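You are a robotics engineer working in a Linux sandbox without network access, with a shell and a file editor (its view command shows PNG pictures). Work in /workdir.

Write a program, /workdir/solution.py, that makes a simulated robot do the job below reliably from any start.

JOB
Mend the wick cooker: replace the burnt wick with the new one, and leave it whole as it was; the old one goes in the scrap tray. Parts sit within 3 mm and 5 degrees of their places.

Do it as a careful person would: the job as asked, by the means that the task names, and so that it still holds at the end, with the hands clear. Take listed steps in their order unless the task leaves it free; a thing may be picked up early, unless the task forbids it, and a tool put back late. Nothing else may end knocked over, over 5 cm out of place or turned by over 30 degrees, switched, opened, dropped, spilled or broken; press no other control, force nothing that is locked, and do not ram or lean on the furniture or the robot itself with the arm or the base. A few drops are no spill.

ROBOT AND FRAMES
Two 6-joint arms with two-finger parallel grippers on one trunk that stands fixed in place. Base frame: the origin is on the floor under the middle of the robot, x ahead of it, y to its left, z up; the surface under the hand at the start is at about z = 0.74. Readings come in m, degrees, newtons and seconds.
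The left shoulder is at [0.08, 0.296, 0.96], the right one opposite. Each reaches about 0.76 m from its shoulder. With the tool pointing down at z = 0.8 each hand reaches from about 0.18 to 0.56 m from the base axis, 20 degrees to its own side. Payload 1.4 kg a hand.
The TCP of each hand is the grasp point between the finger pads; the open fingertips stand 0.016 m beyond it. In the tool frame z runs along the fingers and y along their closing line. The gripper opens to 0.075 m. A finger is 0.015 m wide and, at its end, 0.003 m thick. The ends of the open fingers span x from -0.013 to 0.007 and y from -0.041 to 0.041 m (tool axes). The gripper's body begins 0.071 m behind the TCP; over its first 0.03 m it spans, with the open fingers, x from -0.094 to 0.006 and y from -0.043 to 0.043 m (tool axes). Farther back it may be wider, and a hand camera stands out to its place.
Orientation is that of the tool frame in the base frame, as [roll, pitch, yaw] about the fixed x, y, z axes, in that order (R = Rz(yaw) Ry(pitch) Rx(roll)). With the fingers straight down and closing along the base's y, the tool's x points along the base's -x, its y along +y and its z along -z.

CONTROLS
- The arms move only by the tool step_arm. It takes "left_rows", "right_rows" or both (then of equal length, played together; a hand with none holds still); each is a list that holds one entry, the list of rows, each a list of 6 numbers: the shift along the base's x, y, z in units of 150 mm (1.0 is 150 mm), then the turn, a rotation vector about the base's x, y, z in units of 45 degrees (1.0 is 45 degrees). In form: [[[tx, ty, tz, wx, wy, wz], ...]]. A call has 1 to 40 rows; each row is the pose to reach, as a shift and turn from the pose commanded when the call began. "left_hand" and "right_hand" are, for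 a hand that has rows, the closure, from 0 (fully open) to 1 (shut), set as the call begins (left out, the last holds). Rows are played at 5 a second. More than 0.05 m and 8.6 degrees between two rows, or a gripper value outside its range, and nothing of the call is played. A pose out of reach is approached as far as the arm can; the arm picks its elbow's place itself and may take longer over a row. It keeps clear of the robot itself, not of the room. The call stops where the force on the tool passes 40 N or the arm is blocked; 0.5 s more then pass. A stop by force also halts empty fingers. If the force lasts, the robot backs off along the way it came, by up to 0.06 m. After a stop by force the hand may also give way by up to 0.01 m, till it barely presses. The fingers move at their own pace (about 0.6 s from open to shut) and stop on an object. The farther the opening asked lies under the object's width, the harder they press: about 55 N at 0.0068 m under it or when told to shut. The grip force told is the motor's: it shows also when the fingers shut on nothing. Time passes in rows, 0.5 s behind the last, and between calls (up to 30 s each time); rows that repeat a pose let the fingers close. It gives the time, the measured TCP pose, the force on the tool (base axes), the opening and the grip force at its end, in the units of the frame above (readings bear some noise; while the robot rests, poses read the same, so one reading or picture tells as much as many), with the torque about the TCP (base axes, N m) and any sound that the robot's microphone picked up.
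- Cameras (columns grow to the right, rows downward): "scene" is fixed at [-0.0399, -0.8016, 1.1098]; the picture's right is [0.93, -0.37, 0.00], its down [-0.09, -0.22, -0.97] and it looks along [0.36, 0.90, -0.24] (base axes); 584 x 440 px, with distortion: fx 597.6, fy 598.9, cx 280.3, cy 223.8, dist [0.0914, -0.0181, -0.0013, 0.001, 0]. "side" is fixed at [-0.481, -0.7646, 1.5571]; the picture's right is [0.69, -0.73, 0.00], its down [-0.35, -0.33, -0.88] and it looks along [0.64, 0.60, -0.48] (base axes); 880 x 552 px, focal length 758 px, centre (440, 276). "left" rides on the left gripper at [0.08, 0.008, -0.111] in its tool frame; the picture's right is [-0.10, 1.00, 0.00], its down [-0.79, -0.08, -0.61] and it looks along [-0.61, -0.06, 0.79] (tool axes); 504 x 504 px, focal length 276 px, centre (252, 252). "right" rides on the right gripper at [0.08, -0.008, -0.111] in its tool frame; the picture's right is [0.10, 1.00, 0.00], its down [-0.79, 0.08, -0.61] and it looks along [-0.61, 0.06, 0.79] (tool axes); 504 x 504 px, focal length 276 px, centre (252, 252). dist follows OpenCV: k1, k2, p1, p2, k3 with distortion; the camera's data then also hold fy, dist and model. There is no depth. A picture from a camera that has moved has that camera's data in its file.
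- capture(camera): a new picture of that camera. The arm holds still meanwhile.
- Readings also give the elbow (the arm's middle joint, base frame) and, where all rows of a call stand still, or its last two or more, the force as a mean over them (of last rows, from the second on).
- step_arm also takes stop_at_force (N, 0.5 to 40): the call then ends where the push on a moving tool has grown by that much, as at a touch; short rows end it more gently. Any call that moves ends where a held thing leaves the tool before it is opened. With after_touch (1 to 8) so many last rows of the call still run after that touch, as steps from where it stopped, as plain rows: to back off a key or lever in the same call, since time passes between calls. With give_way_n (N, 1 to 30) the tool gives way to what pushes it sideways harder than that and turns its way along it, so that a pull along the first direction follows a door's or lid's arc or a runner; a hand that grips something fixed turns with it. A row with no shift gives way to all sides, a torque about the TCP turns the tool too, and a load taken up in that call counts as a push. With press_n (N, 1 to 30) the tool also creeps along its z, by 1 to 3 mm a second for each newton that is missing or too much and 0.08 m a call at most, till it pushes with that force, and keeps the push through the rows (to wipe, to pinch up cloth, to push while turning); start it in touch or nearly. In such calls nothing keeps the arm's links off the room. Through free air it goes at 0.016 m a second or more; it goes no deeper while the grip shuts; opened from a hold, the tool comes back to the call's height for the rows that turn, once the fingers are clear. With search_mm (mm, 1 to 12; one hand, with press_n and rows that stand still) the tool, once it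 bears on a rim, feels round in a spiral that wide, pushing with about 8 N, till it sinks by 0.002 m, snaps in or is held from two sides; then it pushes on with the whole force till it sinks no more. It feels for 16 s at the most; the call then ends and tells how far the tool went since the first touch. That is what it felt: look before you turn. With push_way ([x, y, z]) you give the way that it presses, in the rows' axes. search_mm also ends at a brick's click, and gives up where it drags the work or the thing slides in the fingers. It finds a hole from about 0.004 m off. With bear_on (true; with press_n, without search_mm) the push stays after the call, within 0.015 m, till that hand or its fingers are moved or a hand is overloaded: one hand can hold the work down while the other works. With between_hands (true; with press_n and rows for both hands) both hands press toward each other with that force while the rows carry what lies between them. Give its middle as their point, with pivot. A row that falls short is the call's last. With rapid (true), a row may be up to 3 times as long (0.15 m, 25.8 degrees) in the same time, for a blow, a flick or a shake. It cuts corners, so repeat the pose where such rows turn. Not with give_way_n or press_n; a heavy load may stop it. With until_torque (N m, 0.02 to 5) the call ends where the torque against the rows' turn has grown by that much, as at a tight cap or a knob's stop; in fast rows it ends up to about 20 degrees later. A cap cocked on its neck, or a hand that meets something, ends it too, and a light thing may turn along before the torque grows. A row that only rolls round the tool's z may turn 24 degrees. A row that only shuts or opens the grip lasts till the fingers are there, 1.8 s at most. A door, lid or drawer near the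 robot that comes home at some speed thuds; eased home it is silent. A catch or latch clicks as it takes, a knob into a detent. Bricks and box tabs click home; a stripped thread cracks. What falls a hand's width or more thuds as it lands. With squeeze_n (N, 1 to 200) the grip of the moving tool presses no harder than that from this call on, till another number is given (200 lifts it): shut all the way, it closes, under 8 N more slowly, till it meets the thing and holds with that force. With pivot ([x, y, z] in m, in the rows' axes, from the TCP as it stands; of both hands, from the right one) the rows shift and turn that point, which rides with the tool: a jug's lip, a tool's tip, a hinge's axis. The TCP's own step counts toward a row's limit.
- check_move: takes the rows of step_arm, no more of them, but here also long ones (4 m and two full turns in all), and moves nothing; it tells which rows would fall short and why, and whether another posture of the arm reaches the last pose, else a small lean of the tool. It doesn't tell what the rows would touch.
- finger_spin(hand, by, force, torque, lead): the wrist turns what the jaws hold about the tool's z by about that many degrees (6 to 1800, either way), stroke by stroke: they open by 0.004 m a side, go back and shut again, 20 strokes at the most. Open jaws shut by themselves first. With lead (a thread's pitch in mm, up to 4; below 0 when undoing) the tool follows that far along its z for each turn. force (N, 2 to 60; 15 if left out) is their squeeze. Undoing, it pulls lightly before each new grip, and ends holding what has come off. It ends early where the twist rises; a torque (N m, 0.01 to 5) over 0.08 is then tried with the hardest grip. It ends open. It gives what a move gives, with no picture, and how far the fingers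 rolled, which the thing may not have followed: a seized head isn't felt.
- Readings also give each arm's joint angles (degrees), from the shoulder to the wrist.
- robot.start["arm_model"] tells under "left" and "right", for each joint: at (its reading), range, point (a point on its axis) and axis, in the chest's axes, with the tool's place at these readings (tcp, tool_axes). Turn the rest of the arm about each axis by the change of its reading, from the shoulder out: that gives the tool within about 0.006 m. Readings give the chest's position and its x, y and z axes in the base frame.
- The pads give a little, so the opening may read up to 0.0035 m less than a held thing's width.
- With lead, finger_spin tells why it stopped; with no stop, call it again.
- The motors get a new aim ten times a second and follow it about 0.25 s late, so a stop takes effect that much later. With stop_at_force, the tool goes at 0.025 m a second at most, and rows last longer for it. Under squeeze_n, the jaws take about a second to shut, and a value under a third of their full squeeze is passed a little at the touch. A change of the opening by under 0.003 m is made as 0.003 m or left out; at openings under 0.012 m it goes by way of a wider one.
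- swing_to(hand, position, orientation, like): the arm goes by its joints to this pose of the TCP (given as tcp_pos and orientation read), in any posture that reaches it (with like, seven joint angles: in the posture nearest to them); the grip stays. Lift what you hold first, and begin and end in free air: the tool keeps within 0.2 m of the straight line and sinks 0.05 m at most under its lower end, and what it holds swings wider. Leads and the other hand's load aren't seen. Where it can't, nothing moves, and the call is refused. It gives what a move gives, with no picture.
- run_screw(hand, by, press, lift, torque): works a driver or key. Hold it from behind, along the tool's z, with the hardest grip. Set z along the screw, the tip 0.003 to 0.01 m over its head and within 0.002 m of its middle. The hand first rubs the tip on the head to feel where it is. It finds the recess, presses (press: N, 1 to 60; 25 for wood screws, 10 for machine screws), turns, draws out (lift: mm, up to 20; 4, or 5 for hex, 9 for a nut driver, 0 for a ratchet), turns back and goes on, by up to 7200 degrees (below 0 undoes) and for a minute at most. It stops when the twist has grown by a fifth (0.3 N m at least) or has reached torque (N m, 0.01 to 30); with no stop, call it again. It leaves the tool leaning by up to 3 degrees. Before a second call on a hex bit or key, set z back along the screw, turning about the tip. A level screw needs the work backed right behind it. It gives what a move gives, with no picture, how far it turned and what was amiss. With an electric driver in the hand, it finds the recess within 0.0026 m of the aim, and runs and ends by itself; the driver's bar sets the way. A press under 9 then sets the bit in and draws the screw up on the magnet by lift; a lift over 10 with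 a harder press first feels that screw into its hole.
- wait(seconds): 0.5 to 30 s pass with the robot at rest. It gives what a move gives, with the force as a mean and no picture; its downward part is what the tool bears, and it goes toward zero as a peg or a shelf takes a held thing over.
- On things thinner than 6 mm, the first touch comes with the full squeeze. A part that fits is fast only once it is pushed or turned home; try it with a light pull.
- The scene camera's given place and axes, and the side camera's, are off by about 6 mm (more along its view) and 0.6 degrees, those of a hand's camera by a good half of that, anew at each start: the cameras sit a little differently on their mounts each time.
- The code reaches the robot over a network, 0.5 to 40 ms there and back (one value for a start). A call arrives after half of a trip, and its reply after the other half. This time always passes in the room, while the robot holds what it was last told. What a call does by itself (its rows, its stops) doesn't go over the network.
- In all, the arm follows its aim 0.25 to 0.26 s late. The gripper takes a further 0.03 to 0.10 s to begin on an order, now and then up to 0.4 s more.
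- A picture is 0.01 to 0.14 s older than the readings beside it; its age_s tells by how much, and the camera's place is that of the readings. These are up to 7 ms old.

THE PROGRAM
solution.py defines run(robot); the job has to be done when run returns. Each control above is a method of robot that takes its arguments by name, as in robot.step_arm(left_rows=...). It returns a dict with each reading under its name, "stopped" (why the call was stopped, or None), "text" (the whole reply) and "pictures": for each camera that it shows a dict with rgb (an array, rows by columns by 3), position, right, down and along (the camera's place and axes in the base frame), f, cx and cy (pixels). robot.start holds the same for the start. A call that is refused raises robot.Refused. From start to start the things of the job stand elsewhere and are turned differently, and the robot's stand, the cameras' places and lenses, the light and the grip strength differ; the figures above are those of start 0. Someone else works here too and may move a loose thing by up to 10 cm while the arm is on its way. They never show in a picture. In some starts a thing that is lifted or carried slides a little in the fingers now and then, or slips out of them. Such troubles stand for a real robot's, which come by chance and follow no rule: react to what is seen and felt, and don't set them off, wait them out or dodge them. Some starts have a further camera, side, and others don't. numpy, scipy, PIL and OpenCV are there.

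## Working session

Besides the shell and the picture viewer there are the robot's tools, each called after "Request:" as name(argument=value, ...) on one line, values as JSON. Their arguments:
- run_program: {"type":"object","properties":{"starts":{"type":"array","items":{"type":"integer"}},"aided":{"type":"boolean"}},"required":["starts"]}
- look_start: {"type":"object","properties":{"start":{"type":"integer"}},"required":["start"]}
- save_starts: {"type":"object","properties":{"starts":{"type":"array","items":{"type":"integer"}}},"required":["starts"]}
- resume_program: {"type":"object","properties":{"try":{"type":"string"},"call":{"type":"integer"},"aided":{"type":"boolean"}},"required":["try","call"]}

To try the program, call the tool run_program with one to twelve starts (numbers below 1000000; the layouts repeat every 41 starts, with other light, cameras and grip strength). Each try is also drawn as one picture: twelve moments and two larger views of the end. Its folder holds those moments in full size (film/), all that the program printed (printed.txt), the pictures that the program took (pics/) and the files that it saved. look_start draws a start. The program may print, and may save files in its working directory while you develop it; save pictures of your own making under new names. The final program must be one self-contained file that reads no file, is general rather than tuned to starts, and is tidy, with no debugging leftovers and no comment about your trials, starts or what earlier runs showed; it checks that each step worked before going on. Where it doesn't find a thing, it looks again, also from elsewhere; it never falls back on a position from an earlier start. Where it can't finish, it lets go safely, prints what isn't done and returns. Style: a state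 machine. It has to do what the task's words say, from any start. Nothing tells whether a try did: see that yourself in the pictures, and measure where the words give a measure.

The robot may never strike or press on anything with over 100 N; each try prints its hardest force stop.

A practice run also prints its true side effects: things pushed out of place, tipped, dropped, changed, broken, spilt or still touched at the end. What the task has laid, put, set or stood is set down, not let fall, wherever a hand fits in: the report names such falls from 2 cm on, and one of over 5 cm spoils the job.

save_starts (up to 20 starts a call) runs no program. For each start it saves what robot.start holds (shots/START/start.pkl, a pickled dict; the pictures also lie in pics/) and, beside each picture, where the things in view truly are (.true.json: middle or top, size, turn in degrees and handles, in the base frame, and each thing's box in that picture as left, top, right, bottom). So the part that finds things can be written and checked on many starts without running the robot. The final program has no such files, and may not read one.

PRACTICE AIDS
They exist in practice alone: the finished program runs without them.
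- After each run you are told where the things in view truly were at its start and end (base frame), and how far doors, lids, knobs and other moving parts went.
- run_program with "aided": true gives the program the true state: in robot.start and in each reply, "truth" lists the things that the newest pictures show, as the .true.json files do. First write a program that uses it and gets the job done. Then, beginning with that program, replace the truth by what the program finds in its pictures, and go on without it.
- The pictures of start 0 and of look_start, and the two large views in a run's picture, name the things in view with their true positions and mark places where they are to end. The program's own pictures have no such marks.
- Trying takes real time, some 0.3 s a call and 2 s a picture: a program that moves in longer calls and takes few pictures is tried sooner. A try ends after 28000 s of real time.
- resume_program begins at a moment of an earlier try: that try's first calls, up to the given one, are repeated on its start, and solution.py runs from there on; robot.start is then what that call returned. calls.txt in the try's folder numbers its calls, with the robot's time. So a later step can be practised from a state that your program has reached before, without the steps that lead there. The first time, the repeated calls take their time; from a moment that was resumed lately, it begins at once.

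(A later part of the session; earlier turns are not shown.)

```bash
cd /workdir; cat src/30_view.py src/40_chain.py
```

```text
# ---------------------------------------------------------------- pictures and fitting

class View:
    """A picture from a hand's camera, which follows the arm's calibration."""

    def __init__(self, picture, arm, things):
        self.arm, self.things = arm, things
        self.rgb = np.ascontiguousarray(picture["rgb"][:, :, :3], np.float32)
        self.height, self.width = self.rgb.shape[:2]
        self.focal = float(picture["f"])
        self.centre = np.array([picture["cx"], picture["cy"]], float) - 0.5
        self.smooth = cv2.GaussianBlur(self.rgb, (0, 0), 0.6)
        self.white = float(np.percentile(self.rgb[:self.height // 2].mean(axis=-1), 85))
        self.hand = hand_shape(round(arm.opening, 3), 0.0015)
        self.update()

    def update(self):
        self.camera = self.arm.place @ self.arm.mount
        self.eye = self.camera[:3, 3]

    def project(self, points):
        c = (points - self.eye) @ self.camera[:3, :3]
        return c[..., :2] / np.maximum(c[..., 2:], 1e-3) * self.focal + self.centre

    def gradient(self, points, normals):
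        """How fast each point's pixel moves along its normal as the point moves."""
        c = (points - self.eye) @ self.camera[:3, :3]
        depth = np.maximum(c[:, 2:], 1e-3)
        return np.c_[normals, -(normals * c[:, :2] / depth).sum(axis=1)] @ self.camera[:3, :3].T * self.focal / depth

    def inside(self, pixels, margin=2):
        return ((pixels >= margin) & (pixels <= np.array([self.width, self.height]) - 1 - margin)).all(axis=-1)

    def sees(self, points, ignore=None):
        """Which points lie in the picture with neither the hand nor a known thing before them."""
        seen = self.inside(self.project(points)) & ((points - self.eye) @ self.camera[:3, 2] > 0.02)
        solids = [(thing.shape, thing.place) for thing in self.things if thing.known and ignore not in thing.lineage()]
        for shape, place in solids + ([(self.hand, self.arm.place)] if self.hand else []):
            back = inverse(place)
            seen[seen] = ~shape.hides(apply(back, self.eye), apply(back, points[seen]))
        return seen

    def sample(self, pixels, image=None):
        pixels = np.asarray(pixels, np.float32)
        grid = pixels.reshape(len(pixels), -1, 2)
        values = cv2.remap(self.smooth if image is None else image, grid[..., 0], grid[..., 1], cv2.INTER_LINEAR)
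        return values.reshape(pixels.shape[:-1] + values.shape[2:])

    def outline(self, thing):
        """The thing's visible edge points (own frame), their pixels and pixel normals."""
        place = thing.place
        points, tangents = thing.shape.edges(apply(inverse(place), self.eye))
        keep = self.sees(apply(place, points))
        points, tangents = points[keep], tangents[keep]
        pixels = self.project(apply(place, points))
        along = self.project(apply(place, points + 1e-4 * tangents)) - pixels
        return points, pixels, unit(along)[:, ::-1] * [1, -1]

    def edge_candidates(self, pixels, normals, reach, count=4):
        """Offsets along each normal at which the picture has an edge, and how clear each is (0 to 1)."""
        steps = np.arange(-reach - 1.5, reach + 1.6, 0.5)
        line = pixels[:, None] + steps[None, :, None] * normals[:, None]
        side = (normals[:, ::-1] * [1, -1])[:, None]
        before, middle, after = (self.sample(line + k * side) for k in (-1.2, 0, 1.2))
        profile = (before + middle + after) / 3
        across = np.linalg.norm(profile[:, 2:] - profile[:, :-2], axis=-1)
        lengthwise = np.linalg.norm(after - before, axis=-1)[:, 1:-1] / 2.4
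        level = profile[:, 1:-1].mean(axis=-1)
        a, b, c = across[:, :-2], across[:, 1:-1], across[:, 2:]
        strength = np.maximum(b - 1.5 * lengthwise[:, 1:-1], 0) / (3 + 0.06 * level[:, 1:-1])
        strength *= (b > a) & (b >= c) & (b > 0.4 * maximum_filter1d(across, 11, axis=1)[:, 1:-1])
        strength *= self.inside(line[:, 2:-2], 3)
        offsets = steps[2:-2] + 0.25 * (a - c) / np.minimum(a - 2 * b + c, -1e-6)
        best = np.argsort(-strength, axis=1)[:, :count]
        strength = np.take_along_axis(strength, best, 1)
        offsets = np.clip(np.take_along_axis(offsets, best, 1), -reach - 1, reach + 1)
        return offsets, strength ** 2 / (1 + strength ** 2)

    def match(self, thing):
        """The share of the thing's outline that lies on edges; nothing if too little shows or the colour is wrong."""
        _, pixels, normals = self.outline(thing)
        if len(pixels) < 25:
            return 0.0
        if thing.colour:
            marks = apply(thing.place, thing.marks)
            marks = marks[self.sees(marks)]
            if len(marks) >= 4 and thing.colour(self.sample(self.project(marks)), self.white).mean() < 0.5:
                return 0.0
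        offsets, strength = self.edge_candidates(pixels, normals, 3)
        return float((strength * (np.abs(offsets) < 1.2)).max(axis=1).mean())

    def shown(self, thing):
        """The share of the thing that is in the picture and behind nothing else."""
        return self.sees(apply(thing.place, thing.shape.points[::4]), ignore=thing).mean()

    def patches(self):
        """Labels for the smooth stretches that have the colour of the picture's bright upper half: the table."""
        log = np.log(cv2.GaussianBlur(self.rgb, (0, 0), 1.3) + 8)
        light = log.mean(axis=-1)
        tint = log - light[..., None]
        slope = np.hypot(*(np.linalg.norm(cv2.Sobel(log, cv2.CV_32F, *order, scale=1 / 8), axis=-1)
                           for order in ((1, 0), (0, 1))))
        low, high = np.percentile(light[:self.height // 2], (70, 95))
        typical = (light >= low) & (light <= high) & (np.arange(self.height) < self.height // 2)[:, None]
        alike = np.linalg.norm(tint - np.median(tint[typical], axis=0), axis=-1) < 0.1
        alike &= (light > low - 0.55) & (slope < max(0.026, 3 * np.median(slope[typical])))
        alike = cv2.morphologyEx(alike.astype(np.uint8), cv2.MORPH_OPEN, np.ones((5, 5)))
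        _, labels, stats, _ = cv2.connectedComponentsWithStats(alike, connectivity=4)
        return labels * (stats[:, cv2.CC_STAT_AREA] > 600)[labels]

    def edge_maps(self):
        """For eight directions of the normal, how clear an edge lies near each pixel, less the clutter around."""
        gx, gy = (cv2.Sobel(self.smooth, cv2.CV_32F, *order, scale=1 / 8) for order in ((1, 0), (0, 1)))
        scale = 3 + 0.06 * self.smooth.mean(axis=-1)
        maps = []
        for angle in np.arange(8) * np.pi / 8:
            c, s = float(np.cos(angle)), float(np.sin(angle))
            across, lengthwise = np.linalg.norm(gx * c + gy * s, axis=-1), np.linalg.norm(gy * c - gx * s, axis=-1)
            strength = (np.maximum(across - 1.5 * lengthwise, 0) / scale) ** 2
            near = cv2.GaussianBlur(cv2.dilate(strength / (1 + strength), np.ones((3, 3))), (0, 0), 1.0)
            maps.append(near - 0.7 * cv2.blur(near, (21, 21)))
        return np.array(maps)


WIDE = ((24, 12), (16, 8), (10, 5), (6, 3), (4, 1.5), (3, 0.8))
NARROW = WIDE[3:] + WIDE[-1:]
MIDDLING = WIDE[2:]


def spread(shift, lift, tilt, turn):
    """How far a thing may be from where it is believed: sideways, in height (m), tilted and turned (degrees)."""
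    return np.r_[shift, shift, lift, np.radians([tilt, tilt, turn])]


class Fit:
    """Moves the free things, and the arm's joint offsets, till their outlines lie on the picture's edges.

    The beliefs are left as they were until the fit is accepted."""

    def __init__(self, view, free, schedule, start=None):
        self.view, self.free = view, free
        arm = view.arm
        before = self.state()
        for thing, local in (start or {}).items():
            thing.local = local
        shown = [thing for thing in view.things if thing.known and any(t in free for t in thing.lineage())]
        prior = block_diag(np.linalg.inv(arm.doubt), *(np.diag(s ** -2) for s in free.values()))
        moved = np.zeros(len(prior))
        for reach, blur in schedule:
            outlines = [(thing, *view.outline(thing)) for thing in shown]
            edges = [(*item, *view.edge_candidates(*item[2:], reach)) for item in outlines if len(item[1])]
            for _ in range(3):
                information, pull = prior.copy(), -prior @ moved
                for thing, points, pixels, normals, offsets, strength in edges:
                    points = apply(thing.place, points)
                    misses = offsets - ((view.project(points) - pixels) * normals).sum(axis=1, keepdims=True)
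                    weights = strength * np.exp(-0.5 * (misses / blur) ** 2)
                    weights /= (weights.sum(axis=1, keepdims=True) + 0.15) * 4 * blur ** 2
                    slopes = self.slopes(thing, points, normals)
                    information += slopes.T @ (slopes * weights.sum(axis=1, keepdims=True))
                    pull += slopes.T @ (weights * misses).sum(axis=1)
                step = np.linalg.solve(information, pull)
                moved += step
                self.advance(step)
        self.matches = {thing: view.match(thing) for thing in shown}
        self.quality = min(self.matches[thing] for thing in free)
        self.shown = min(view.shown(thing) for thing in free)
        counts = [len(points) for _, points, _, _ in outlines]
        self.score = np.dot(list(self.matches.values()), counts) / max(sum(counts), 1)
        self.doubt = np.linalg.inv(information)[:6, :6]
        self.result = self.state()
        self.restore(before)

    def slopes(self, thing, points, normals):
        """How each edge point's pixel moves with each of the unknowns."""
        arm, lineage = self.view.arm, thing.lineage()
        gradient = self.view.gradient(points, normals)

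        def about(carrier):
            if carrier not in lineage and carrier is not arm:
                return np.zeros((len(points), 6))
            return np.c_[gradient, np.cross(points - carrier.place[:3, 3], gradient)]

        return np.hstack([-about(arm) @ arm.jacobian * (arm not in lineage), *map(about, self.free)])

    def advance(self, step):
        steps = step.reshape(-1, 6)
        places = [thing.relative(nudged(thing.place, change)) for thing, change in zip(self.free, steps[1:])]
        self.restore((self.view.arm.offsets + steps[0], places))

    def state(self):
        return self.view.arm.offsets, [thing.local for thing in self.free]

    def restore(self, state):
        self.view.arm.calibrate(state[0])
        for thing, local in zip(self.free, state[1]):
            thing.local = local
        self.view.update()

    def accept(self):
        self.restore(self.result)
        self.view.arm.doubt = self.doubt


def table_grid(step, centre=(0.45, 0.0), radius=0.75):
    """Points of the table's plane within the radius, in front of the robot."""
    ticks = np.arange(-radius, radius + step / 2, step)
    points = np.array([[centre[0] + x, centre[1] + y, TABLE] for x in ticks for y in ticks
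                       if np.hypot(x, y) <= radius + step / 2])
    return points[(points[:, 0] > 0.12) & (points[:, 0] < 0.85)]


def best_apart(scored, count, apart=0.02):
    """The best of the (score, place) pairs, no two of them at the same spot."""
    chosen = []
    for _, place in sorted(scored, key=lambda pair: -pair[0]):
        if len(chosen) < count and all(np.linalg.norm(place[:3, 3] - other[:3, 3]) > apart for other in chosen):
            chosen.append(place)
    return chosen


def colour_guesses(view, thing, radius, height):
    """Spots where a drum of this size would cover much of the thing's colour and no bare table."""
    step = 0.005
    x, y = np.meshgrid(np.arange(0.1, 0.85, step), np.arange(-0.65, 0.65, step), indexing="ij")
    ticks = np.arange(-radius, radius + step / 2, step)
    disc = np.hypot(*np.meshgrid(ticks, ticks)) <= radius
    evidence = thing.colour(view.smooth, view.white).astype(np.float32) - (view.patches > 0)
    layers = [view.sample(view.project(np.stack([x, y, np.full_like(x, TABLE + z)], axis=-1)), evidence)
              for z in (0.005, height / 2, height)]
    score = cv2.filter2D(np.mean(layers, axis=0), -1, disc / disc.sum(), borderType=cv2.BORDER_CONSTANT)
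    peaks = (score == cv2.dilate(score, np.ones((15, 15)))) & (score > 0.15)
    return best_apart([(s, pose([*spot, TABLE])) for s, *spot in zip(score[peaks], x[peaks], y[peaks])], 2, radius)


def outline_guesses(view, thing, rests, centre, radius, count=5):
    """Places near the centre at which the thing, resting in one of the given ways, would explain the edges best."""
    cell = 0.048
    shifts = np.array([[x, y, 0] for x in np.linspace(-0.024, 0.024, 13) for y in np.linspace(-0.024, 0.024, 13)])
    before, scored = thing.local, []
    spots = table_grid(cell, centre, radius)
    for spot in spots[view.inside(view.project(spots), -20)]:
        for rest in rests:
            thing.local = shifted(rest, spot)
            if view.shown(thing) < 0.5:
                continue
            points, _, normals = view.outline(thing)
            if len(points) < 40:
                continue
            pick = slice(None, None, 1 + len(points) // 150)
            pixels = view.project(apply(thing.local, points[pick]) + shifts[:, None]).round().astype(int)
            ways = np.round(np.arctan2(normals[pick, 1], normals[pick, 0]) * 8 / np.pi).astype(int) % 8
            inside = view.inside(pixels)
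            values = view.edge_maps[ways, pixels[..., 1] * inside, pixels[..., 0] * inside] * inside
            scores = values.sum(axis=1) / (values.shape[1] + 20)
            scored.append((scores.max(), shifted(thing.local, shifts[scores.argmax()])))
    thing.local = before
    return best_apart(scored, count)

# ---------------------------------------------------------------- the arms

class Trouble(Exception):
    """A step didn't work."""


class Chain:
    """One arm's six joints, from the model that the robot reports."""

    def __init__(self, start, side):
        model = start["arm_model"][side]
        self.used = [i for i, (low, high) in enumerate(model["range"]) if high > low]
        chest = pose(start["chest position"], squared(start["chest axes"]).T)
        self.home = np.radians(np.array(model["at"])[self.used])
        self.limits = np.radians(np.array(model["range"])[self.used])
        self.points = apply(chest, np.array(model["point"])[self.used])
        self.axes = unit(np.array(model["axis"])[self.used] @ chest[:3, :3].T)
        self.tool = chest @ pose(model["tcp"], squared(model["tool_axes"]).T)

    def forward(self, q):
        """The tool's pose and the Jacobian."""
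        R, t = np.eye(3), np.zeros(3)
        axes, points = np.empty((6, 3)), np.empty((6, 3))
        for i in range(6):
            axes[i], points[i] = R @ self.axes[i], R @ self.points[i] + t
            R = R @ rot(self.axes[i] * (q[i] - self.home[i]))
            t = points[i] - R @ self.points[i]
        T = pose(t, R) @ self.tool
        return T, np.vstack([np.cross(axes, T[:3, 3] - points).T, axes.T])

    def solve(self, T, q):
        """Joint angles for the pose, sought from q, and by how much they miss it."""
        scale = np.array([1, 1, 1, 0.2, 0.2, 0.2])
        for _ in range(25):
            now, jacobian = self.forward(q)
            error = difference(T, now) * scale
            if np.abs(error).max() < 1e-5:
                break
            A = jacobian * scale[:, None]
            step = np.linalg.solve(A.T @ A + 2e-5 * np.eye(6), A.T @ error)
            q = np.clip(q + step * min(1.0, 0.5 / np.abs(step).max()), *self.limits.T)
        return q, float(np.linalg.norm(error))

    def refine(self, T, q):
        """Joint angles that agree best with both the rounded joint readings and the pose reading."""
        now, jacobian = self.forward(q)
        weight = np.array([1, 1, 1, 0.1, 0.1, 0.1])
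        A = np.vstack([jacobian * weight[:, None], 0.1 * np.eye(6)])
        return q + np.linalg.lstsq(A, np.r_[difference(T, now) * weight, np.zeros(6)], rcond=None)[0]
```

```bash
cd /workdir; cat src/45_arm.py src/50_scene.py
```

```text
class Arm:
    """One arm with its hand and camera.

    Its joints read wrong by offsets that are learnt from pictures. They also stick, so each command leads
    its joint by the play that friction leaves, and the last millimetres are made by short pulses."""

    PLAY = np.radians([0.3, 1.45, 1.15, 1.6, 1.1, 0.9])
    BREAKAWAY = np.radians([0.5, 1.9, 1.5, 1.8, 1.2, 1.0])
    PULSE_GAIN = np.array([0.7, 0.7, 0.7, 0.7, 0.9, 0.9])
    STILL = np.radians(0.12)
    LIMIT_MARGIN = np.radians([[5, 5], [5, 5], [24, 5], [5, 5], [8, 8], [5, 5]]) * [1, -1]

    def __init__(self, robot, side):
        self.robot, self.side = robot, side
        self.chain = Chain(robot.start, side)
        self.offsets = np.zeros(6)
        self.doubt = np.diag(np.radians([1.0, 1.5, 1.5, 3.0, 2.0, 2.0]) ** 2)
        self.slack, self.play = np.zeros(6), self.PLAY.copy()
        self.friction_doubt = np.tile(np.diag(np.radians([1.0, 0.2]) ** 2), (6, 1, 1))
        self.breakaway = np.tile(self.BREAKAWAY, (2, 1))
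        self.read(robot.start)
        self.looked_from = self.q
        self.mount = None

    def read(self, reply):
        side = self.side
        turn = Rotation.from_euler("xyz", reply[side + "_orientation"], degrees=True).as_matrix()
        angles = np.radians(np.array(reply[side + "_joint angles"])[self.chain.used])
        self.reading = self.chain.refine(pose(reply[side + "_tcp_pos"], turn), angles)
        self.opening = reply[side + "_opening"]
        self.calibrate(self.offsets)

    def calibrate(self, offsets):
        self.offsets, self.q = offsets, self.reading + offsets
        self.place, self.jacobian = self.chain.forward(self.q)

    def picture(self):
        picture = self.robot.capture(camera=self.side)["pictures"][self.side]
        if self.mount is None:
            axes = squared([picture[key] for key in ("right", "down", "along")]).T
            self.mount = inverse(self.chain.forward(self.reading)[0]) @ pose(picture["position"], axes)
        drift = 0.001 + 0.008 * np.linalg.norm(self.q - self.looked_from)
        self.doubt = self.doubt + np.eye(6) * drift ** 2
        self.looked_from = self.q
        return picture

    def heading_to(self, point):
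        return bearing(point - self.chain.points[0])

    def distance_to(self, point):
        return float(np.linalg.norm((point - self.chain.points[0])[:2]))

    def joints(self, target, near=None):
        """Joint angles for a pose of the tool, well within the limits, or None."""
        if near is None:
            near = np.radians([-self.heading_to(target[:3, 3]), 20, 85, 45, 90, 0])
        q, miss = self.chain.solve(target, near)
        low, high = (self.chain.limits + self.LIMIT_MARGIN).T
        free = (q >= np.minimum(low, self.q - 0.01)) & (q <= np.maximum(high, self.q + 0.01))
        return q if miss < 0.001 and free.all() else None

    def line(self, target, pace, start=None):
        """Joint angles along the straight way to the pose, or None where it can't be kept."""
        q = self.q if start is None else start
        begin = self.chain.forward(q)[0]
        step = difference(target, begin)
        n = int(max(np.linalg.norm(step[:3]), 0.25 * np.linalg.norm(step[3:])) / pace) + 1
        path = []
        for k in range(n):
            q = self.joints(nudged(begin, step * (k + 1) / n), q)
            if q is None:
                return None
            path.append(q)
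        return path

    @staticmethod
    def arc(start, end, pace):
        """Joint angles that go evenly from start to end."""
        return list(np.linspace(start, end, 2 + int(0.4 * np.abs(end - start).max() / pace))[1:])

    def command(self, aims, **options):
        """Plays joint aims as rows."""
        aim = self.reading + self.slack
        poses = [self.chain.forward(aim)[0]]
        for target in aims:
            target = np.clip(target - self.offsets, *(self.chain.limits + [0.005, -0.005]).T)
            step = difference(self.chain.forward(target)[0], poses[-1])
            n = int(max(np.linalg.norm(step[:3]) / 0.045, np.linalg.norm(step[3:]) / np.radians(7.8))) + 1
            poses += [self.chain.forward(aim + (target - aim) * (k + 1) / n)[0] for k in range(n)]
            aim = target
        for first in range(0, len(poses) - 1, 40):
            steps = [difference(T, poses[first]) for T in poses[first + 1:first + 41]]
            rows = [(step / np.repeat([0.15, np.pi / 4], 3)).tolist() for step in steps]
            reply = self.robot.step_arm(**{self.side + "_rows": [rows]}, **options)
            self.read(reply)
            if reply["stopped"]:
                self.slack = np.zeros(6)
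                self.friction_doubt[:, 0, 0] += np.radians(1.0) ** 2
                raise Trouble(f"the {self.side} arm was stopped: {reply['stopped']}")
        self.slack = aim - self.reading

    def follow(self, path, free=True):
        """Runs along a list of joint angles and ends with the commands relaxed."""
        path = np.array([self.q, *path])
        ways, run = np.zeros_like(path), np.zeros(6)
        for joint in range(6):
            mark = 0
            for k in range(1, len(path)):
                change = path[k, joint] - path[mark, joint]
                if abs(change) > self.STILL:
                    run[joint] = change + run[joint] * (change * run[joint] > 0)
                    ways[mark + 1:k + 1, joint], mark = np.sign(change), k
            ways[mark + 1:, joint] = ways[mark, joint]
        ways[0] = 0.8 * ways[1]
        aims = list(path + ways * self.play)
        self.command(aims + [aims[-1], path[-1]])
        if free:
            self.learn_friction(self.q - path[-1], run, np.linalg.norm(path[-1] - path[0]))

    def learn_friction(self, misses, runs, travel):
        """Shares what each joint missed its end by between its droop and its play."""
        self.friction_doubt[:, 0, 0] += (0.01 * travel) ** 2 + np.radians(0.04) ** 2
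        for joint in np.flatnonzero(np.abs(runs) > np.radians(2)):
            doubt, effect = self.friction_doubt[joint], np.array([1, -np.sign(runs[joint])])
            doubt[0, 0] += max(misses[joint] ** 2 - np.radians(0.9) ** 2, 0)
            gain = doubt @ effect / (effect @ doubt @ effect + np.radians(0.3) ** 2)
            self.slack[joint] += gain[0] * misses[joint]
            self.play[joint] = max(self.play[joint] + gain[1] * misses[joint], 0.4 * self.PLAY[joint])
            doubt -= np.outer(gain, effect @ doubt)

    def move(self, target, pace=0.01, free=True):
        path = self.line(target, pace)
        if path is None:
            raise Trouble(f"the {self.side} arm can't reach far enough")
        self.follow(path, free)

    def pulse(self, change, free=True):
        """Shifts joints by less than a stick-slip jump, with a brief command past their friction."""
        before, way = self.q, np.sign(change) * (np.abs(change) > np.radians(0.05))
        slot = ((way > 0).astype(int), np.arange(6))
        height = self.breakaway[slot] + np.abs(change) / self.PULSE_GAIN
        self.command([before + way * height, before + way * np.abs(change)])
        if free:
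            went = way * (self.q - before)
            lesson = np.radians(0.12) * (went < np.radians(0.04)) + 0.8 * np.clip(np.abs(change) - went, -0.006, 0.006)
            self.breakaway[slot] = np.clip(self.breakaway[slot] + lesson * np.abs(way),
                                           0.4 * self.BREAKAWAY, 2.2 * self.BREAKAWAY)

    def miss(self, target, point=(0, 0, 0)):
        """How far the given point of the tool is from where the pose wants it; a turn counts too."""
        shift = np.linalg.norm(apply(target, point) - apply(self.place, point))
        return max(shift, 0.08 * np.linalg.norm(difference(target, self.place)[3:]))

    def settle(self, target, within, point=(0, 0, 0), tries=10):
        """Brings the tool, and above all the given point of it, to the pose."""
        if self.miss(target, point) > 0.008:
            self.move(target, 0.008)
        goal = self.chain.solve(target, self.q)[0]
        for _ in range(tries):
            if self.miss(target, point) < within:
                break
            self.pulse(np.clip(goal - self.q, -0.02, 0.02))
        return self.miss(target, point)

    def grip(self, opening, force=200, rows=5):
        closure = float(np.clip(1 - opening / OPEN, 0, 1))
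        self.command([self.q + self.slack] * rows, **{self.side + "_hand": closure}, squeeze_n=force)

# ---------------------------------------------------------------- what is where

GOOD_MATCH, FAIR_MATCH = 0.6, 0.45
STANDING = spread(0.02, 0.0003, 0.1, 15)
STEADY = spread(0.005, 0.0003, 0.1, 2)
SEATED = spread(0.003, 0.003, 2, 5)
HELD = spread(0.008, 0.006, 4, 4)


class TableMap:
    """The parts of the table that some picture has shown bare."""

    CELL = 0.005
    CORNER = np.array([0.05, -0.8])

    def __init__(self):
        x, y = np.meshgrid(np.arange(170), np.arange(320), indexing="ij")
        self.points = np.dstack([np.dstack([x, y]) * self.CELL + self.CORNER, np.full(x.shape, TABLE)])
        self.bare = np.zeros(x.shape, bool)
        self.barred = np.zeros(x.shape, bool)

    def within(self, centre, radius):
        return np.linalg.norm(self.points[..., :2] - centre[:2], axis=-1) < radius

    def add(self, view, cooker):
        """Takes in those table-like stretches of the picture that reach the cooker or what is known to be table."""
        pixels = view.project(self.points).round().astype(int)
        inside = view.inside(pixels) & (np.linalg.norm(self.points - view.eye, axis=-1) < 0.75)
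        labels = view.patches[pixels[..., 1] * inside, pixels[..., 0] * inside] * inside
        known = self.bare | self.within(cooker.place[:3, 3], 0.15)
        for label in np.unique(labels[known & (labels > 0)]):
            patch = labels == label
            if (patch & known).sum() > max(60, 0.04 * patch.sum()):
                self.bare |= patch

    def room(self, also_free=()):
        """For each cell, the distance to the nearest one that may be taken or beyond the table."""
        free = self.bare & ~self.barred
        for thing in also_free:
            free = free | self.within(thing.place[:3, 3], thing.radius + 0.03)
        return cv2.distanceTransform(np.pad(free, 1).astype(np.uint8), cv2.DIST_L2, 5)[1:-1, 1:-1] * self.CELL

    def cell(self, point):
        index = np.round((point[:2] - self.CORNER) / self.CELL).astype(int)
        return tuple(np.clip(index, 0, np.array(self.bare.shape) - 1))


class Scene:
    """The things of the job, and the ways to find them in pictures."""

    def __init__(self):
        self.cooker = Thing("cooker", cooker_shape(), is_green, ring_points(0.07, DECK + 0.0001))
        self.tray = Thing("scrap tray", tray_shape(), is_red, ring_points(0.045, TRAY_FLOOR + 0.0001))
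        self.support = Part("pan support", support_shape(), is_dark, ring_points(0.074, 0.0059),
                            pad=0.024, width=0.0064, opening=0.04, force=200,
                            seat=LEG_TOP, entry=PIN_TOP, clear=0.177, period=120)
        self.chimney = Part("chimney", chimney_shape(), is_brass, ring_points(0.003, 0.0991, 6),
                            pad=0.091, width=0.015, opening=0.04, force=200,
                            seat=DECK, entry=COLLAR_TOP, clear=0.127, period=120)
        self.burnt, self.fresh = (Part(name, wick_shape(), colour, ring_points(0.0255, 0.0501),
                                       pad=0.037, width=0.055, opening=OPEN, force=30,
                                       seat=DECK, entry=TUBE_TOP, clear=0.122, period=0)
                                  for name, colour in (("burnt wick", is_dark), ("new wick", is_pale)))
        self.parts = [self.support, self.chimney, self.burnt, self.fresh]
        self.things = [self.cooker, self.tray, *self.parts]
        for part in (self.support, self.chimney, self.burnt):
            part.parent, part.local = self.cooker, pose([0, 0, part.seat])
        self.table = TableMap()

    def look(self, arm):
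        return View(arm.picture(), arm, self.things)

    def held_by(self, arm):
        return next((part for part in self.parts if part.parent is arm), None)

    def standing(self):
        """The things whose places are known and that no hand holds."""
        return [thing for thing in self.things if thing.known and not isinstance(thing.parent, Arm)]

    @staticmethod
    def measure_mount(view):
        """How well the fingers in the picture matched, and where the camera sits on its hand by them."""
        arm = view.arm
        fingers = Thing("fingers", finger_edges(arm.opening, arm.side, inverse(arm.mount)))
        fingers.parent, fingers.local = arm, arm.mount
        view.things, view.hand = [fingers], None
        starts = [arm.mount @ pose([x, y, 0]) for x, y in itertools.product((-0.004, 0, 0.004), repeat=2)]
        fit = max((Fit(view, {fingers: spread(0.004, 0.004, 0.35, 0.35)}, MIDDLING, {fingers: start})
                   for start in starts), key=lambda fit: fit.quality)
        return fit.quality, arm.mount @ inverse(fit.result[1][0]) @ arm.mount

    @staticmethod
    def accept_best(fits):
        best = max((fit for fit in fits if fit.quality >= FAIR_MATCH), key=lambda fit: fit.score, default=None)
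        if best:
            best.accept()
        return best is not None

    def refit(self, view, free):
        """Measures things that should be about where they are believed to be."""
        fits = [Fit(view, free, NARROW), Fit(view, free, WIDE)]
        if max(fit.quality for fit in fits) < GOOD_MATCH:
            best = max(fits, key=lambda fit: fit.score)
            worst = min(free, key=best.matches.get)
            for step in np.vstack([np.diag(free[worst]), -np.diag(free[worst])]):
                if np.abs(step[:3]).max() > 0.002 or np.abs(step[3:]).max() > 0.03:
                    start = {worst: worst.relative(nudged(worst.place, step * np.repeat([0.7, 1.5], 3)))}
                    fits.append(Fit(view, free, WIDE[1:], start))
        return self.accept_best(fits)

    def find_cooker(self, view):
        cooker = self.cooker
        free = {cooker: spread(0.04, 0.0003, 0.1, 20)}
        turns = range(0, 120, 20)
        fits = [Fit(view, free, WIDE[:1] + WIDE, {cooker: guess @ pose(rotation=rot_z(turn))})
                for guess in colour_guesses(view, cooker, 0.095, 0.05) for turn in turns]
        before = cooker.local
        if not self.accept_best(fit for fit in fits if fit.shown > 0.7 and fit.score > FAIR_MATCH):
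            return False
        choices = [cooker.local @ pose(rotation=rot_z(turn)) for turn in (0, 120, 240)]
        if before is None:
            cooker.local = max(choices, key=lambda choice: self.knob_match(view, choice))
        else:
            cooker.local = min(choices, key=lambda choice: abs(wrap(turn_of(choice) - turn_of(before))))
        return True

    def knob_match(self, view, place):
        """How well one of the three turns that the legs allow puts the knob and the filler cap."""
        brass = np.vstack([ring_points(0.006, 0.0641, 6) + polar(0.0682, 31),
                           ring_points(0.007, 0, 6)[:, [0, 2, 1]] + [0, -0.107, 0.0623]])
        self.cooker.local = place
        colours = view.sample(view.project(apply(place, brass)))
        return view.match(self.cooker) + 0.05 * is_brass(colours, view.white).mean()

    def find_tray(self, view):
        tray = self.tray
        fits = [Fit(view, {tray: STANDING}, WIDE, {tray: guess @ pose(rotation=rot_z(turn))})
                for guess in colour_guesses(view, tray, 0.068, 0.028) for turn in range(0, 180, 30)]
        return self.accept_best(fit for fit in fits if fit.shown > 0.7)

    def find_part(self, view, part, centre, radius):
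        """Searches the table around the centre."""
        parent, part.parent = part.parent, None
        rests = [pose(rotation=rot_z(turn)) for turn in range(0, max(part.period, 1), 10)]
        fits = [Fit(view, {part: STANDING}, MIDDLING, {part: guess})
                for guess in outline_guesses(view, part, rests, centre, radius)]
        if self.accept_best(fit for fit in fits if fit.shown > 0.7 and fit.quality > 0.52):
            return True
        part.parent = parent
        return False

    def find(self, view, thing, centre, radius):
        if thing is self.cooker:
            return self.find_cooker(view)
        if thing is self.tray:
            return self.find_tray(view)
        return self.find_part(view, thing, centre, radius)
```

```bash
cd /workdir; cat src/60_plan.py src/80_job.py
```

```text
# ---------------------------------------------------------------- planning

Goal = collections.namedtuple("Goal", "cost parent place any_turn")
Plan = collections.namedtuple("Plan", "cost arm grasp parent place")

LEANS = (20, 25, 15, 30, 10, 35, 40, 45, 50)
SWINGS = (0, 20, -20, 40, -40, 60, -60)
HOVER = 0.055           # the hand waits this far above a grasp
CRUISE = TABLE + 0.21   # the empty hand crosses the table no lower


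class Planner:
    """Chooses arms, grasps, spots and ways that are within reach and clear of everything known."""

    def __init__(self, scene, arms):
        self.scene, self.arms = scene, arms
        self.camera, self.trunk = camera_shape(), trunk_shape()

    def clearance(self, tool, opening, load=None, ignore=None):
        movers = [(hand_shape(round(opening, 3)), tool), (self.camera, tool)]
        if load:
            movers.append((load.shape, tool @ load.local))
        fixed = [(thing.shape, thing.place) for thing in self.scene.standing() if thing is not ignore]
        return min(min(apply(place, shape.cloud)[:, 2].min() - TABLE,
                       *(gap(shape, place, *other) for other in fixed + [(self.trunk, np.eye(4))]))
                   for shape, place in movers)

    def effort(self, arm, tool, part, rise, on_cooker):
        """The cost of working at this pose of the tool and of rising from it; infinite where it can't be done."""
        low = arm.joints(tool) if arm.distance_to(tool[:3, 3]) < 0.7 else None
        high = None if low is None else arm.joints(shifted(tool, rise * UP), low)
        if high is None:
            return np.inf
        elbow = np.degrees(min(low[2], high[2]))
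        room = min(self.clearance(shifted(tool, z * UP), part.opening, ignore=part) for z in (0, rise / 2, rise))
        if elbow < 36 or room < 0.005:
            return np.inf
        cost = (max(55 - elbow, 0) / 14) ** 2 + (max(0.016 - room, 0) / 0.006) ** 2
        if on_cooker and part is not self.scene.support:
            behind = heading_of(tool) + 180 - turn_of(self.scene.cooker.place)
            cost += max(1 - min(abs(wrap(behind - leg)) for leg in LEG_ANGLES) / 30, 0)
        return cost

    def grasps(self, arm, part):
        """Ways to pinch the part, each with its cost."""
        if part.parent is arm:
            return [(0.0, inverse(part.local))]
        ahead = arm.heading_to(part.place[:3, 3]) - turn_of(part.place)
        if part is self.scene.support:
            ways = [(bar + back, along) for bar in BAR_ANGLES for back, along in ((0, 0.022), (180, -0.026))]
        else:
            ways = [(ahead + swing, 0.0) for swing in SWINGS]
        return [(((lean - 20) / 10) ** 2 + (wrap(heading - ahead) / 35) ** 2, part.grasp(heading, lean, along))
                for heading, along in ways for lean in LEANS if abs(wrap(heading - ahead)) < 80]

    def choose(self, part, goals):
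        """The cheapest way for one arm to bring the part to one of the goals, or None."""
        cooker, options = self.scene.cooker, []
        for arm in [part.parent] if isinstance(part.parent, Arm) else self.arms:
            for (cost, grasp), goal in itertools.product(self.grasps(arm, part), goals(arm)):
                ahead = arm.heading_to(goal.place[:3, 3]) - heading_of(grasp)
                for turn in [ahead + swing for swing in SWINGS] if goal.any_turn else [turn_of(goal.place)]:
                    options.append((cost + goal.cost + (wrap(turn - ahead) / 35) ** 2, arm, grasp, goal, turn))
        efforts = {}

        def effort(arm, place, grasp, parent):
            tool = place @ grasp
            key = arm.side, (tool.round(3) + 0.0).tobytes()
            if key not in efforts:
                rise = max(HOVER, part.clear - part.seat) + 0.01 if parent is cooker else HOVER
                efforts[key] = self.effort(arm, tool, part, rise, parent is cooker)
            return efforts[key]

        best = None
        for cost, arm, grasp, goal, turn in sorted(options, key=lambda option: option[0]):
            if best and cost >= best.cost:
                break
            if part.parent is not arm:
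                cost += effort(arm, part.place, grasp, part.parent)
            if cost < (best.cost if best else np.inf):
                place = pose(goal.place[:3, 3], rot_z(turn)) if goal.any_turn else goal.place
                cost += effort(arm, place, grasp, goal.parent)
                if cost < (best.cost if best else np.inf):
                    best = Plan(cost, arm, grasp, goal.parent, place)
        return best

    def seats(self, part):
        """The part's place on the cooker, turned as it was if at all possible."""
        cooker = self.scene.cooker
        turns = range(0, 360, part.period or 360)
        goals = [Goal(12.0 * (turn > 0), cooker, cooker.place @ pose(part.seat * UP, rot_z(part.turn + turn)),
                      not part.period) for turn in turns]
        return lambda arm: goals

    def tray_spots(self, _):
        tray = self.scene.tray
        goals = [Goal((x / 0.02) ** 2 + (y / 0.01) ** 2, tray, tray.place @ pose([x, y, TRAY_FLOOR]), True)
                 for x in (-0.025, 0, 0.025) for y in (-0.01, 0, 0.01)]
        return lambda arm: goals

    def table_spots(self, part, onward=None):
        """Free spots of the table: out of the way, or handy for bringing the part on to the given point."""
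        scene = self.scene
        points = scene.table.points[::3, ::3].reshape(-1, 3)
        room = scene.table.room()[::3, ::3].ravel() + 0.008
        for thing in scene.standing():
            if thing is not part:
                room = np.minimum(room, np.linalg.norm((points - thing.place[:3, 3])[:, :2], axis=1) - thing.radius)
        points, room = points[room > part.radius + 0.018], room[room > part.radius + 0.018] - part.radius

        def away(centre):
            return np.linalg.norm((points - centre)[:, :2], axis=1)

        def strain(distance):
            return (np.maximum(distance - 0.49, 0) / 0.05) ** 2 + (np.maximum(0.33 - distance, 0) / 0.04) ** 2

        cost = (np.maximum(0.05 - room, 0) / 0.02) ** 2 + away(part.place[:3, 3]) / 0.15
        if onward is None:
            for thing in (scene.tray, scene.fresh):
                if thing.known and thing.parent is None and thing is not part:
                    cost += (np.maximum(0.22 + part.radius - away(thing.place[:3, 3]), 0) / 0.05) ** 2
        else:
            cost += np.min([strain(np.maximum(away(arm.chain.points[0]), arm.distance_to(onward) + 0.03))
                            for arm in self.arms], axis=0)

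        @functools.cache
        def goals(arm):
            total = cost + strain(away(arm.chain.points[0]))
            spots = best_apart([(-total[k], pose(points[k])) for k in np.argsort(total)[:150]], 8, 0.035)
            return [Goal(total[away(spot[:3, 3]).argmin()], None, spot, True) for spot in spots]

        return goals

    def outlook(self, point, swing=0, arms=None):
        """An arm and a pose of its tool from which its camera has the point well in view, or None."""
        for arm in sorted(arms or self.arms, key=lambda arm: arm.distance_to(point)):
            for lean, distance in itertools.product((10, 20, 30, 0, 40), (0.34, 0.4, 0.46)):
                heading = arm.heading_to(point) + swing
                turn = tool_rotation(heading, lean)
                eye = point - distance * tool_rotation(heading, lean + 17)[:, 2]
                tool = pose(eye - turn @ arm.mount[:3, 3], turn)
                fits = tool[2, 3] > TABLE + 0.17 and arm.distance_to(tool[:3, 3]) > 0.2 and arm.joints(tool) is not None
                if fits and self.clearance(tool, arm.opening, self.scene.held_by(arm)) > 0.025:
                    return arm, tool
        return None

    def raised(self, arm, tool, height, near):
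        """Joint angles for the pose lifted to the height, and drawn in as far as reach demands."""
        inward = -polar(1, arm.heading_to(tool[:3, 3]))
        for pull in np.arange(0, 0.25, 0.02):
            q = arm.joints(shifted(tool, max(height - tool[2, 3], 0) * UP + pull * inward), near)
            if q is not None:
                return q
        return None

    def route(self, arm, target):
        """Joint angles along the lowest safe way to the pose, or None."""
        load, end = self.scene.held_by(arm), arm.joints(target)
        if end is None:
            return None
        pace = 0.02 if load else 0.03
        needed = min(0.02, *(self.clearance(tool, arm.opening, load) - 0.003 for tool in (arm.place, target)))
        lowest = min(arm.place[2, 3], target[2, 3])
        if not load and np.linalg.norm((target - arm.place)[:2, 3]) > 0.06:
            lowest = max(lowest, CRUISE)
        room = self.scene.table.room(self.scene.standing())

        def safe(q):
            tool = arm.chain.forward(q)[0]
            if load:
                foot = (tool @ load.local)[:3, 3]
                if foot[2] < TABLE + 0.16 and room[self.scene.table.cell(foot)] < load.radius / 2:
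                    return False
            return self.clearance(tool, arm.opening, load) >= needed

        for height in np.arange(lowest, max(lowest, 1.04) + 0.001, 0.015):
            stops = [arm.q, self.raised(arm, arm.place, height, arm.q), self.raised(arm, target, height, end), end]
            if any(q is None for q in stops):
                continue
            legs = [arm.line(arm.chain.forward(b)[0], pace, a) if load or k != 1 else arm.arc(a, b, pace)
                    for k, (a, b) in enumerate(zip(stops, stops[1:])) if np.abs(b - a).max() > 0.003]
            if all(legs) and all(safe(q) for leg in legs for q in leg):
                return [q for leg in legs for q in leg + leg[-1:]] or [end]
        return None


# ---------------------------------------------------------------- the job

class Job:
    """The state machine. Each state does one step and names the next."""

    TRIES = 8

    def __init__(self, robot):
        self.robot = robot
        self.hands = Hands(robot)
        self.scene, self.planner = self.hands.scene, self.hands.planner

    def run(self):
        state, troubles = self.prepare, collections.Counter()
        while state:
            try:
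                state = state()
            except (Trouble, self.robot.Refused) as trouble:
                print(f"{state.__name__}: {trouble}")
                troubles[state.__name__] += 1
                with contextlib.suppress(Trouble, self.robot.Refused):
                    self.hands.recover()
                if troubles[state.__name__] >= self.TRIES:
                    state = None if state == self.give_up else self.give_up

    def prepare(self):
        """Takes both arms aside and finds where each camera sits on its hand."""
        for arm in self.hands.arms:
            mounts = [self.scene.measure_mount(self.hands.look(arm))]
            self.hands.rest(arm)
            mounts.append(self.scene.measure_mount(self.hands.look(arm)))
            arm.mount = max(mounts, key=lambda mount: mount[0])[1]
            arm.grip(0.01)
        return self.survey

    def survey(self):
        """Finds the cooker, the tray, the new wick and the free table, and calibrates both arms on the cooker."""
        hands, scene = self.hands, self.scene
        for arm, turns in zip(hands.arms, ((20, 55, -15), (40, 5))):
            hands.make_way_for(arm)
            calibrated = False
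            for inward in turns:
                hands.travel(arm, hands.lookout(arm, inward))
                view = hands.look(arm)
                known = scene.cooker.local
                if calibrated:
                    scene.refit(view, {scene.cooker: STEADY})
                elif scene.find_cooker(view):
                    calibrated = True
                    if known is not None:
                        scene.cooker.local = known
                        scene.refit(view, {scene.cooker: STEADY})
                for thing in (scene.tray, scene.fresh):
                    if not thing.known:
                        scene.find(view, thing, (0.45, 0.0), 0.7)
                if calibrated:
                    scene.table.add(view, scene.cooker)
        return self.lift_support

    def require(self, *things):
        """Makes sure that the places of these things and of the cooker are known."""
        for thing in (self.scene.cooker, *things):
            if not thing.known:
                self.hands.search(thing)

    def park(self, part):
        self.require(self.scene.tray, self.scene.fresh, part)
        while part.parent is not None:
            self.hands.bring(part, self.planner.table_spots)

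    def deliver(self, part, home, goals):
        self.require(home, part)
        while part.parent is not home:
            self.hands.bring(part, goals, home.place[:3, 3])

    def lift_support(self):
        self.park(self.scene.support)
        return self.lift_chimney

    def lift_chimney(self):
        self.park(self.scene.chimney)
        return self.scrap_burnt_wick

    def scrap_burnt_wick(self):
        self.deliver(self.scene.burnt, self.scene.tray, self.planner.tray_spots)
        return self.fit_new_wick

    def fit_new_wick(self):
        self.deliver(self.scene.fresh, self.scene.cooker, self.planner.seats)
        return self.fit_chimney

    def fit_chimney(self):
        self.deliver(self.scene.chimney, self.scene.cooker, self.planner.seats)
        return self.fit_support

    def fit_support(self):
        self.deliver(self.scene.support, self.scene.cooker, self.planner.seats)
        return self.withdraw

    def withdraw(self):
        for arm in self.hands.arms:
            self.hands.rest(arm)
        print("The cooker has its new wick and is whole again; the burnt wick is in the scrap tray.")

    def give_up(self):
        print("Not done")


def run(robot):
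    Job(robot).run()
```

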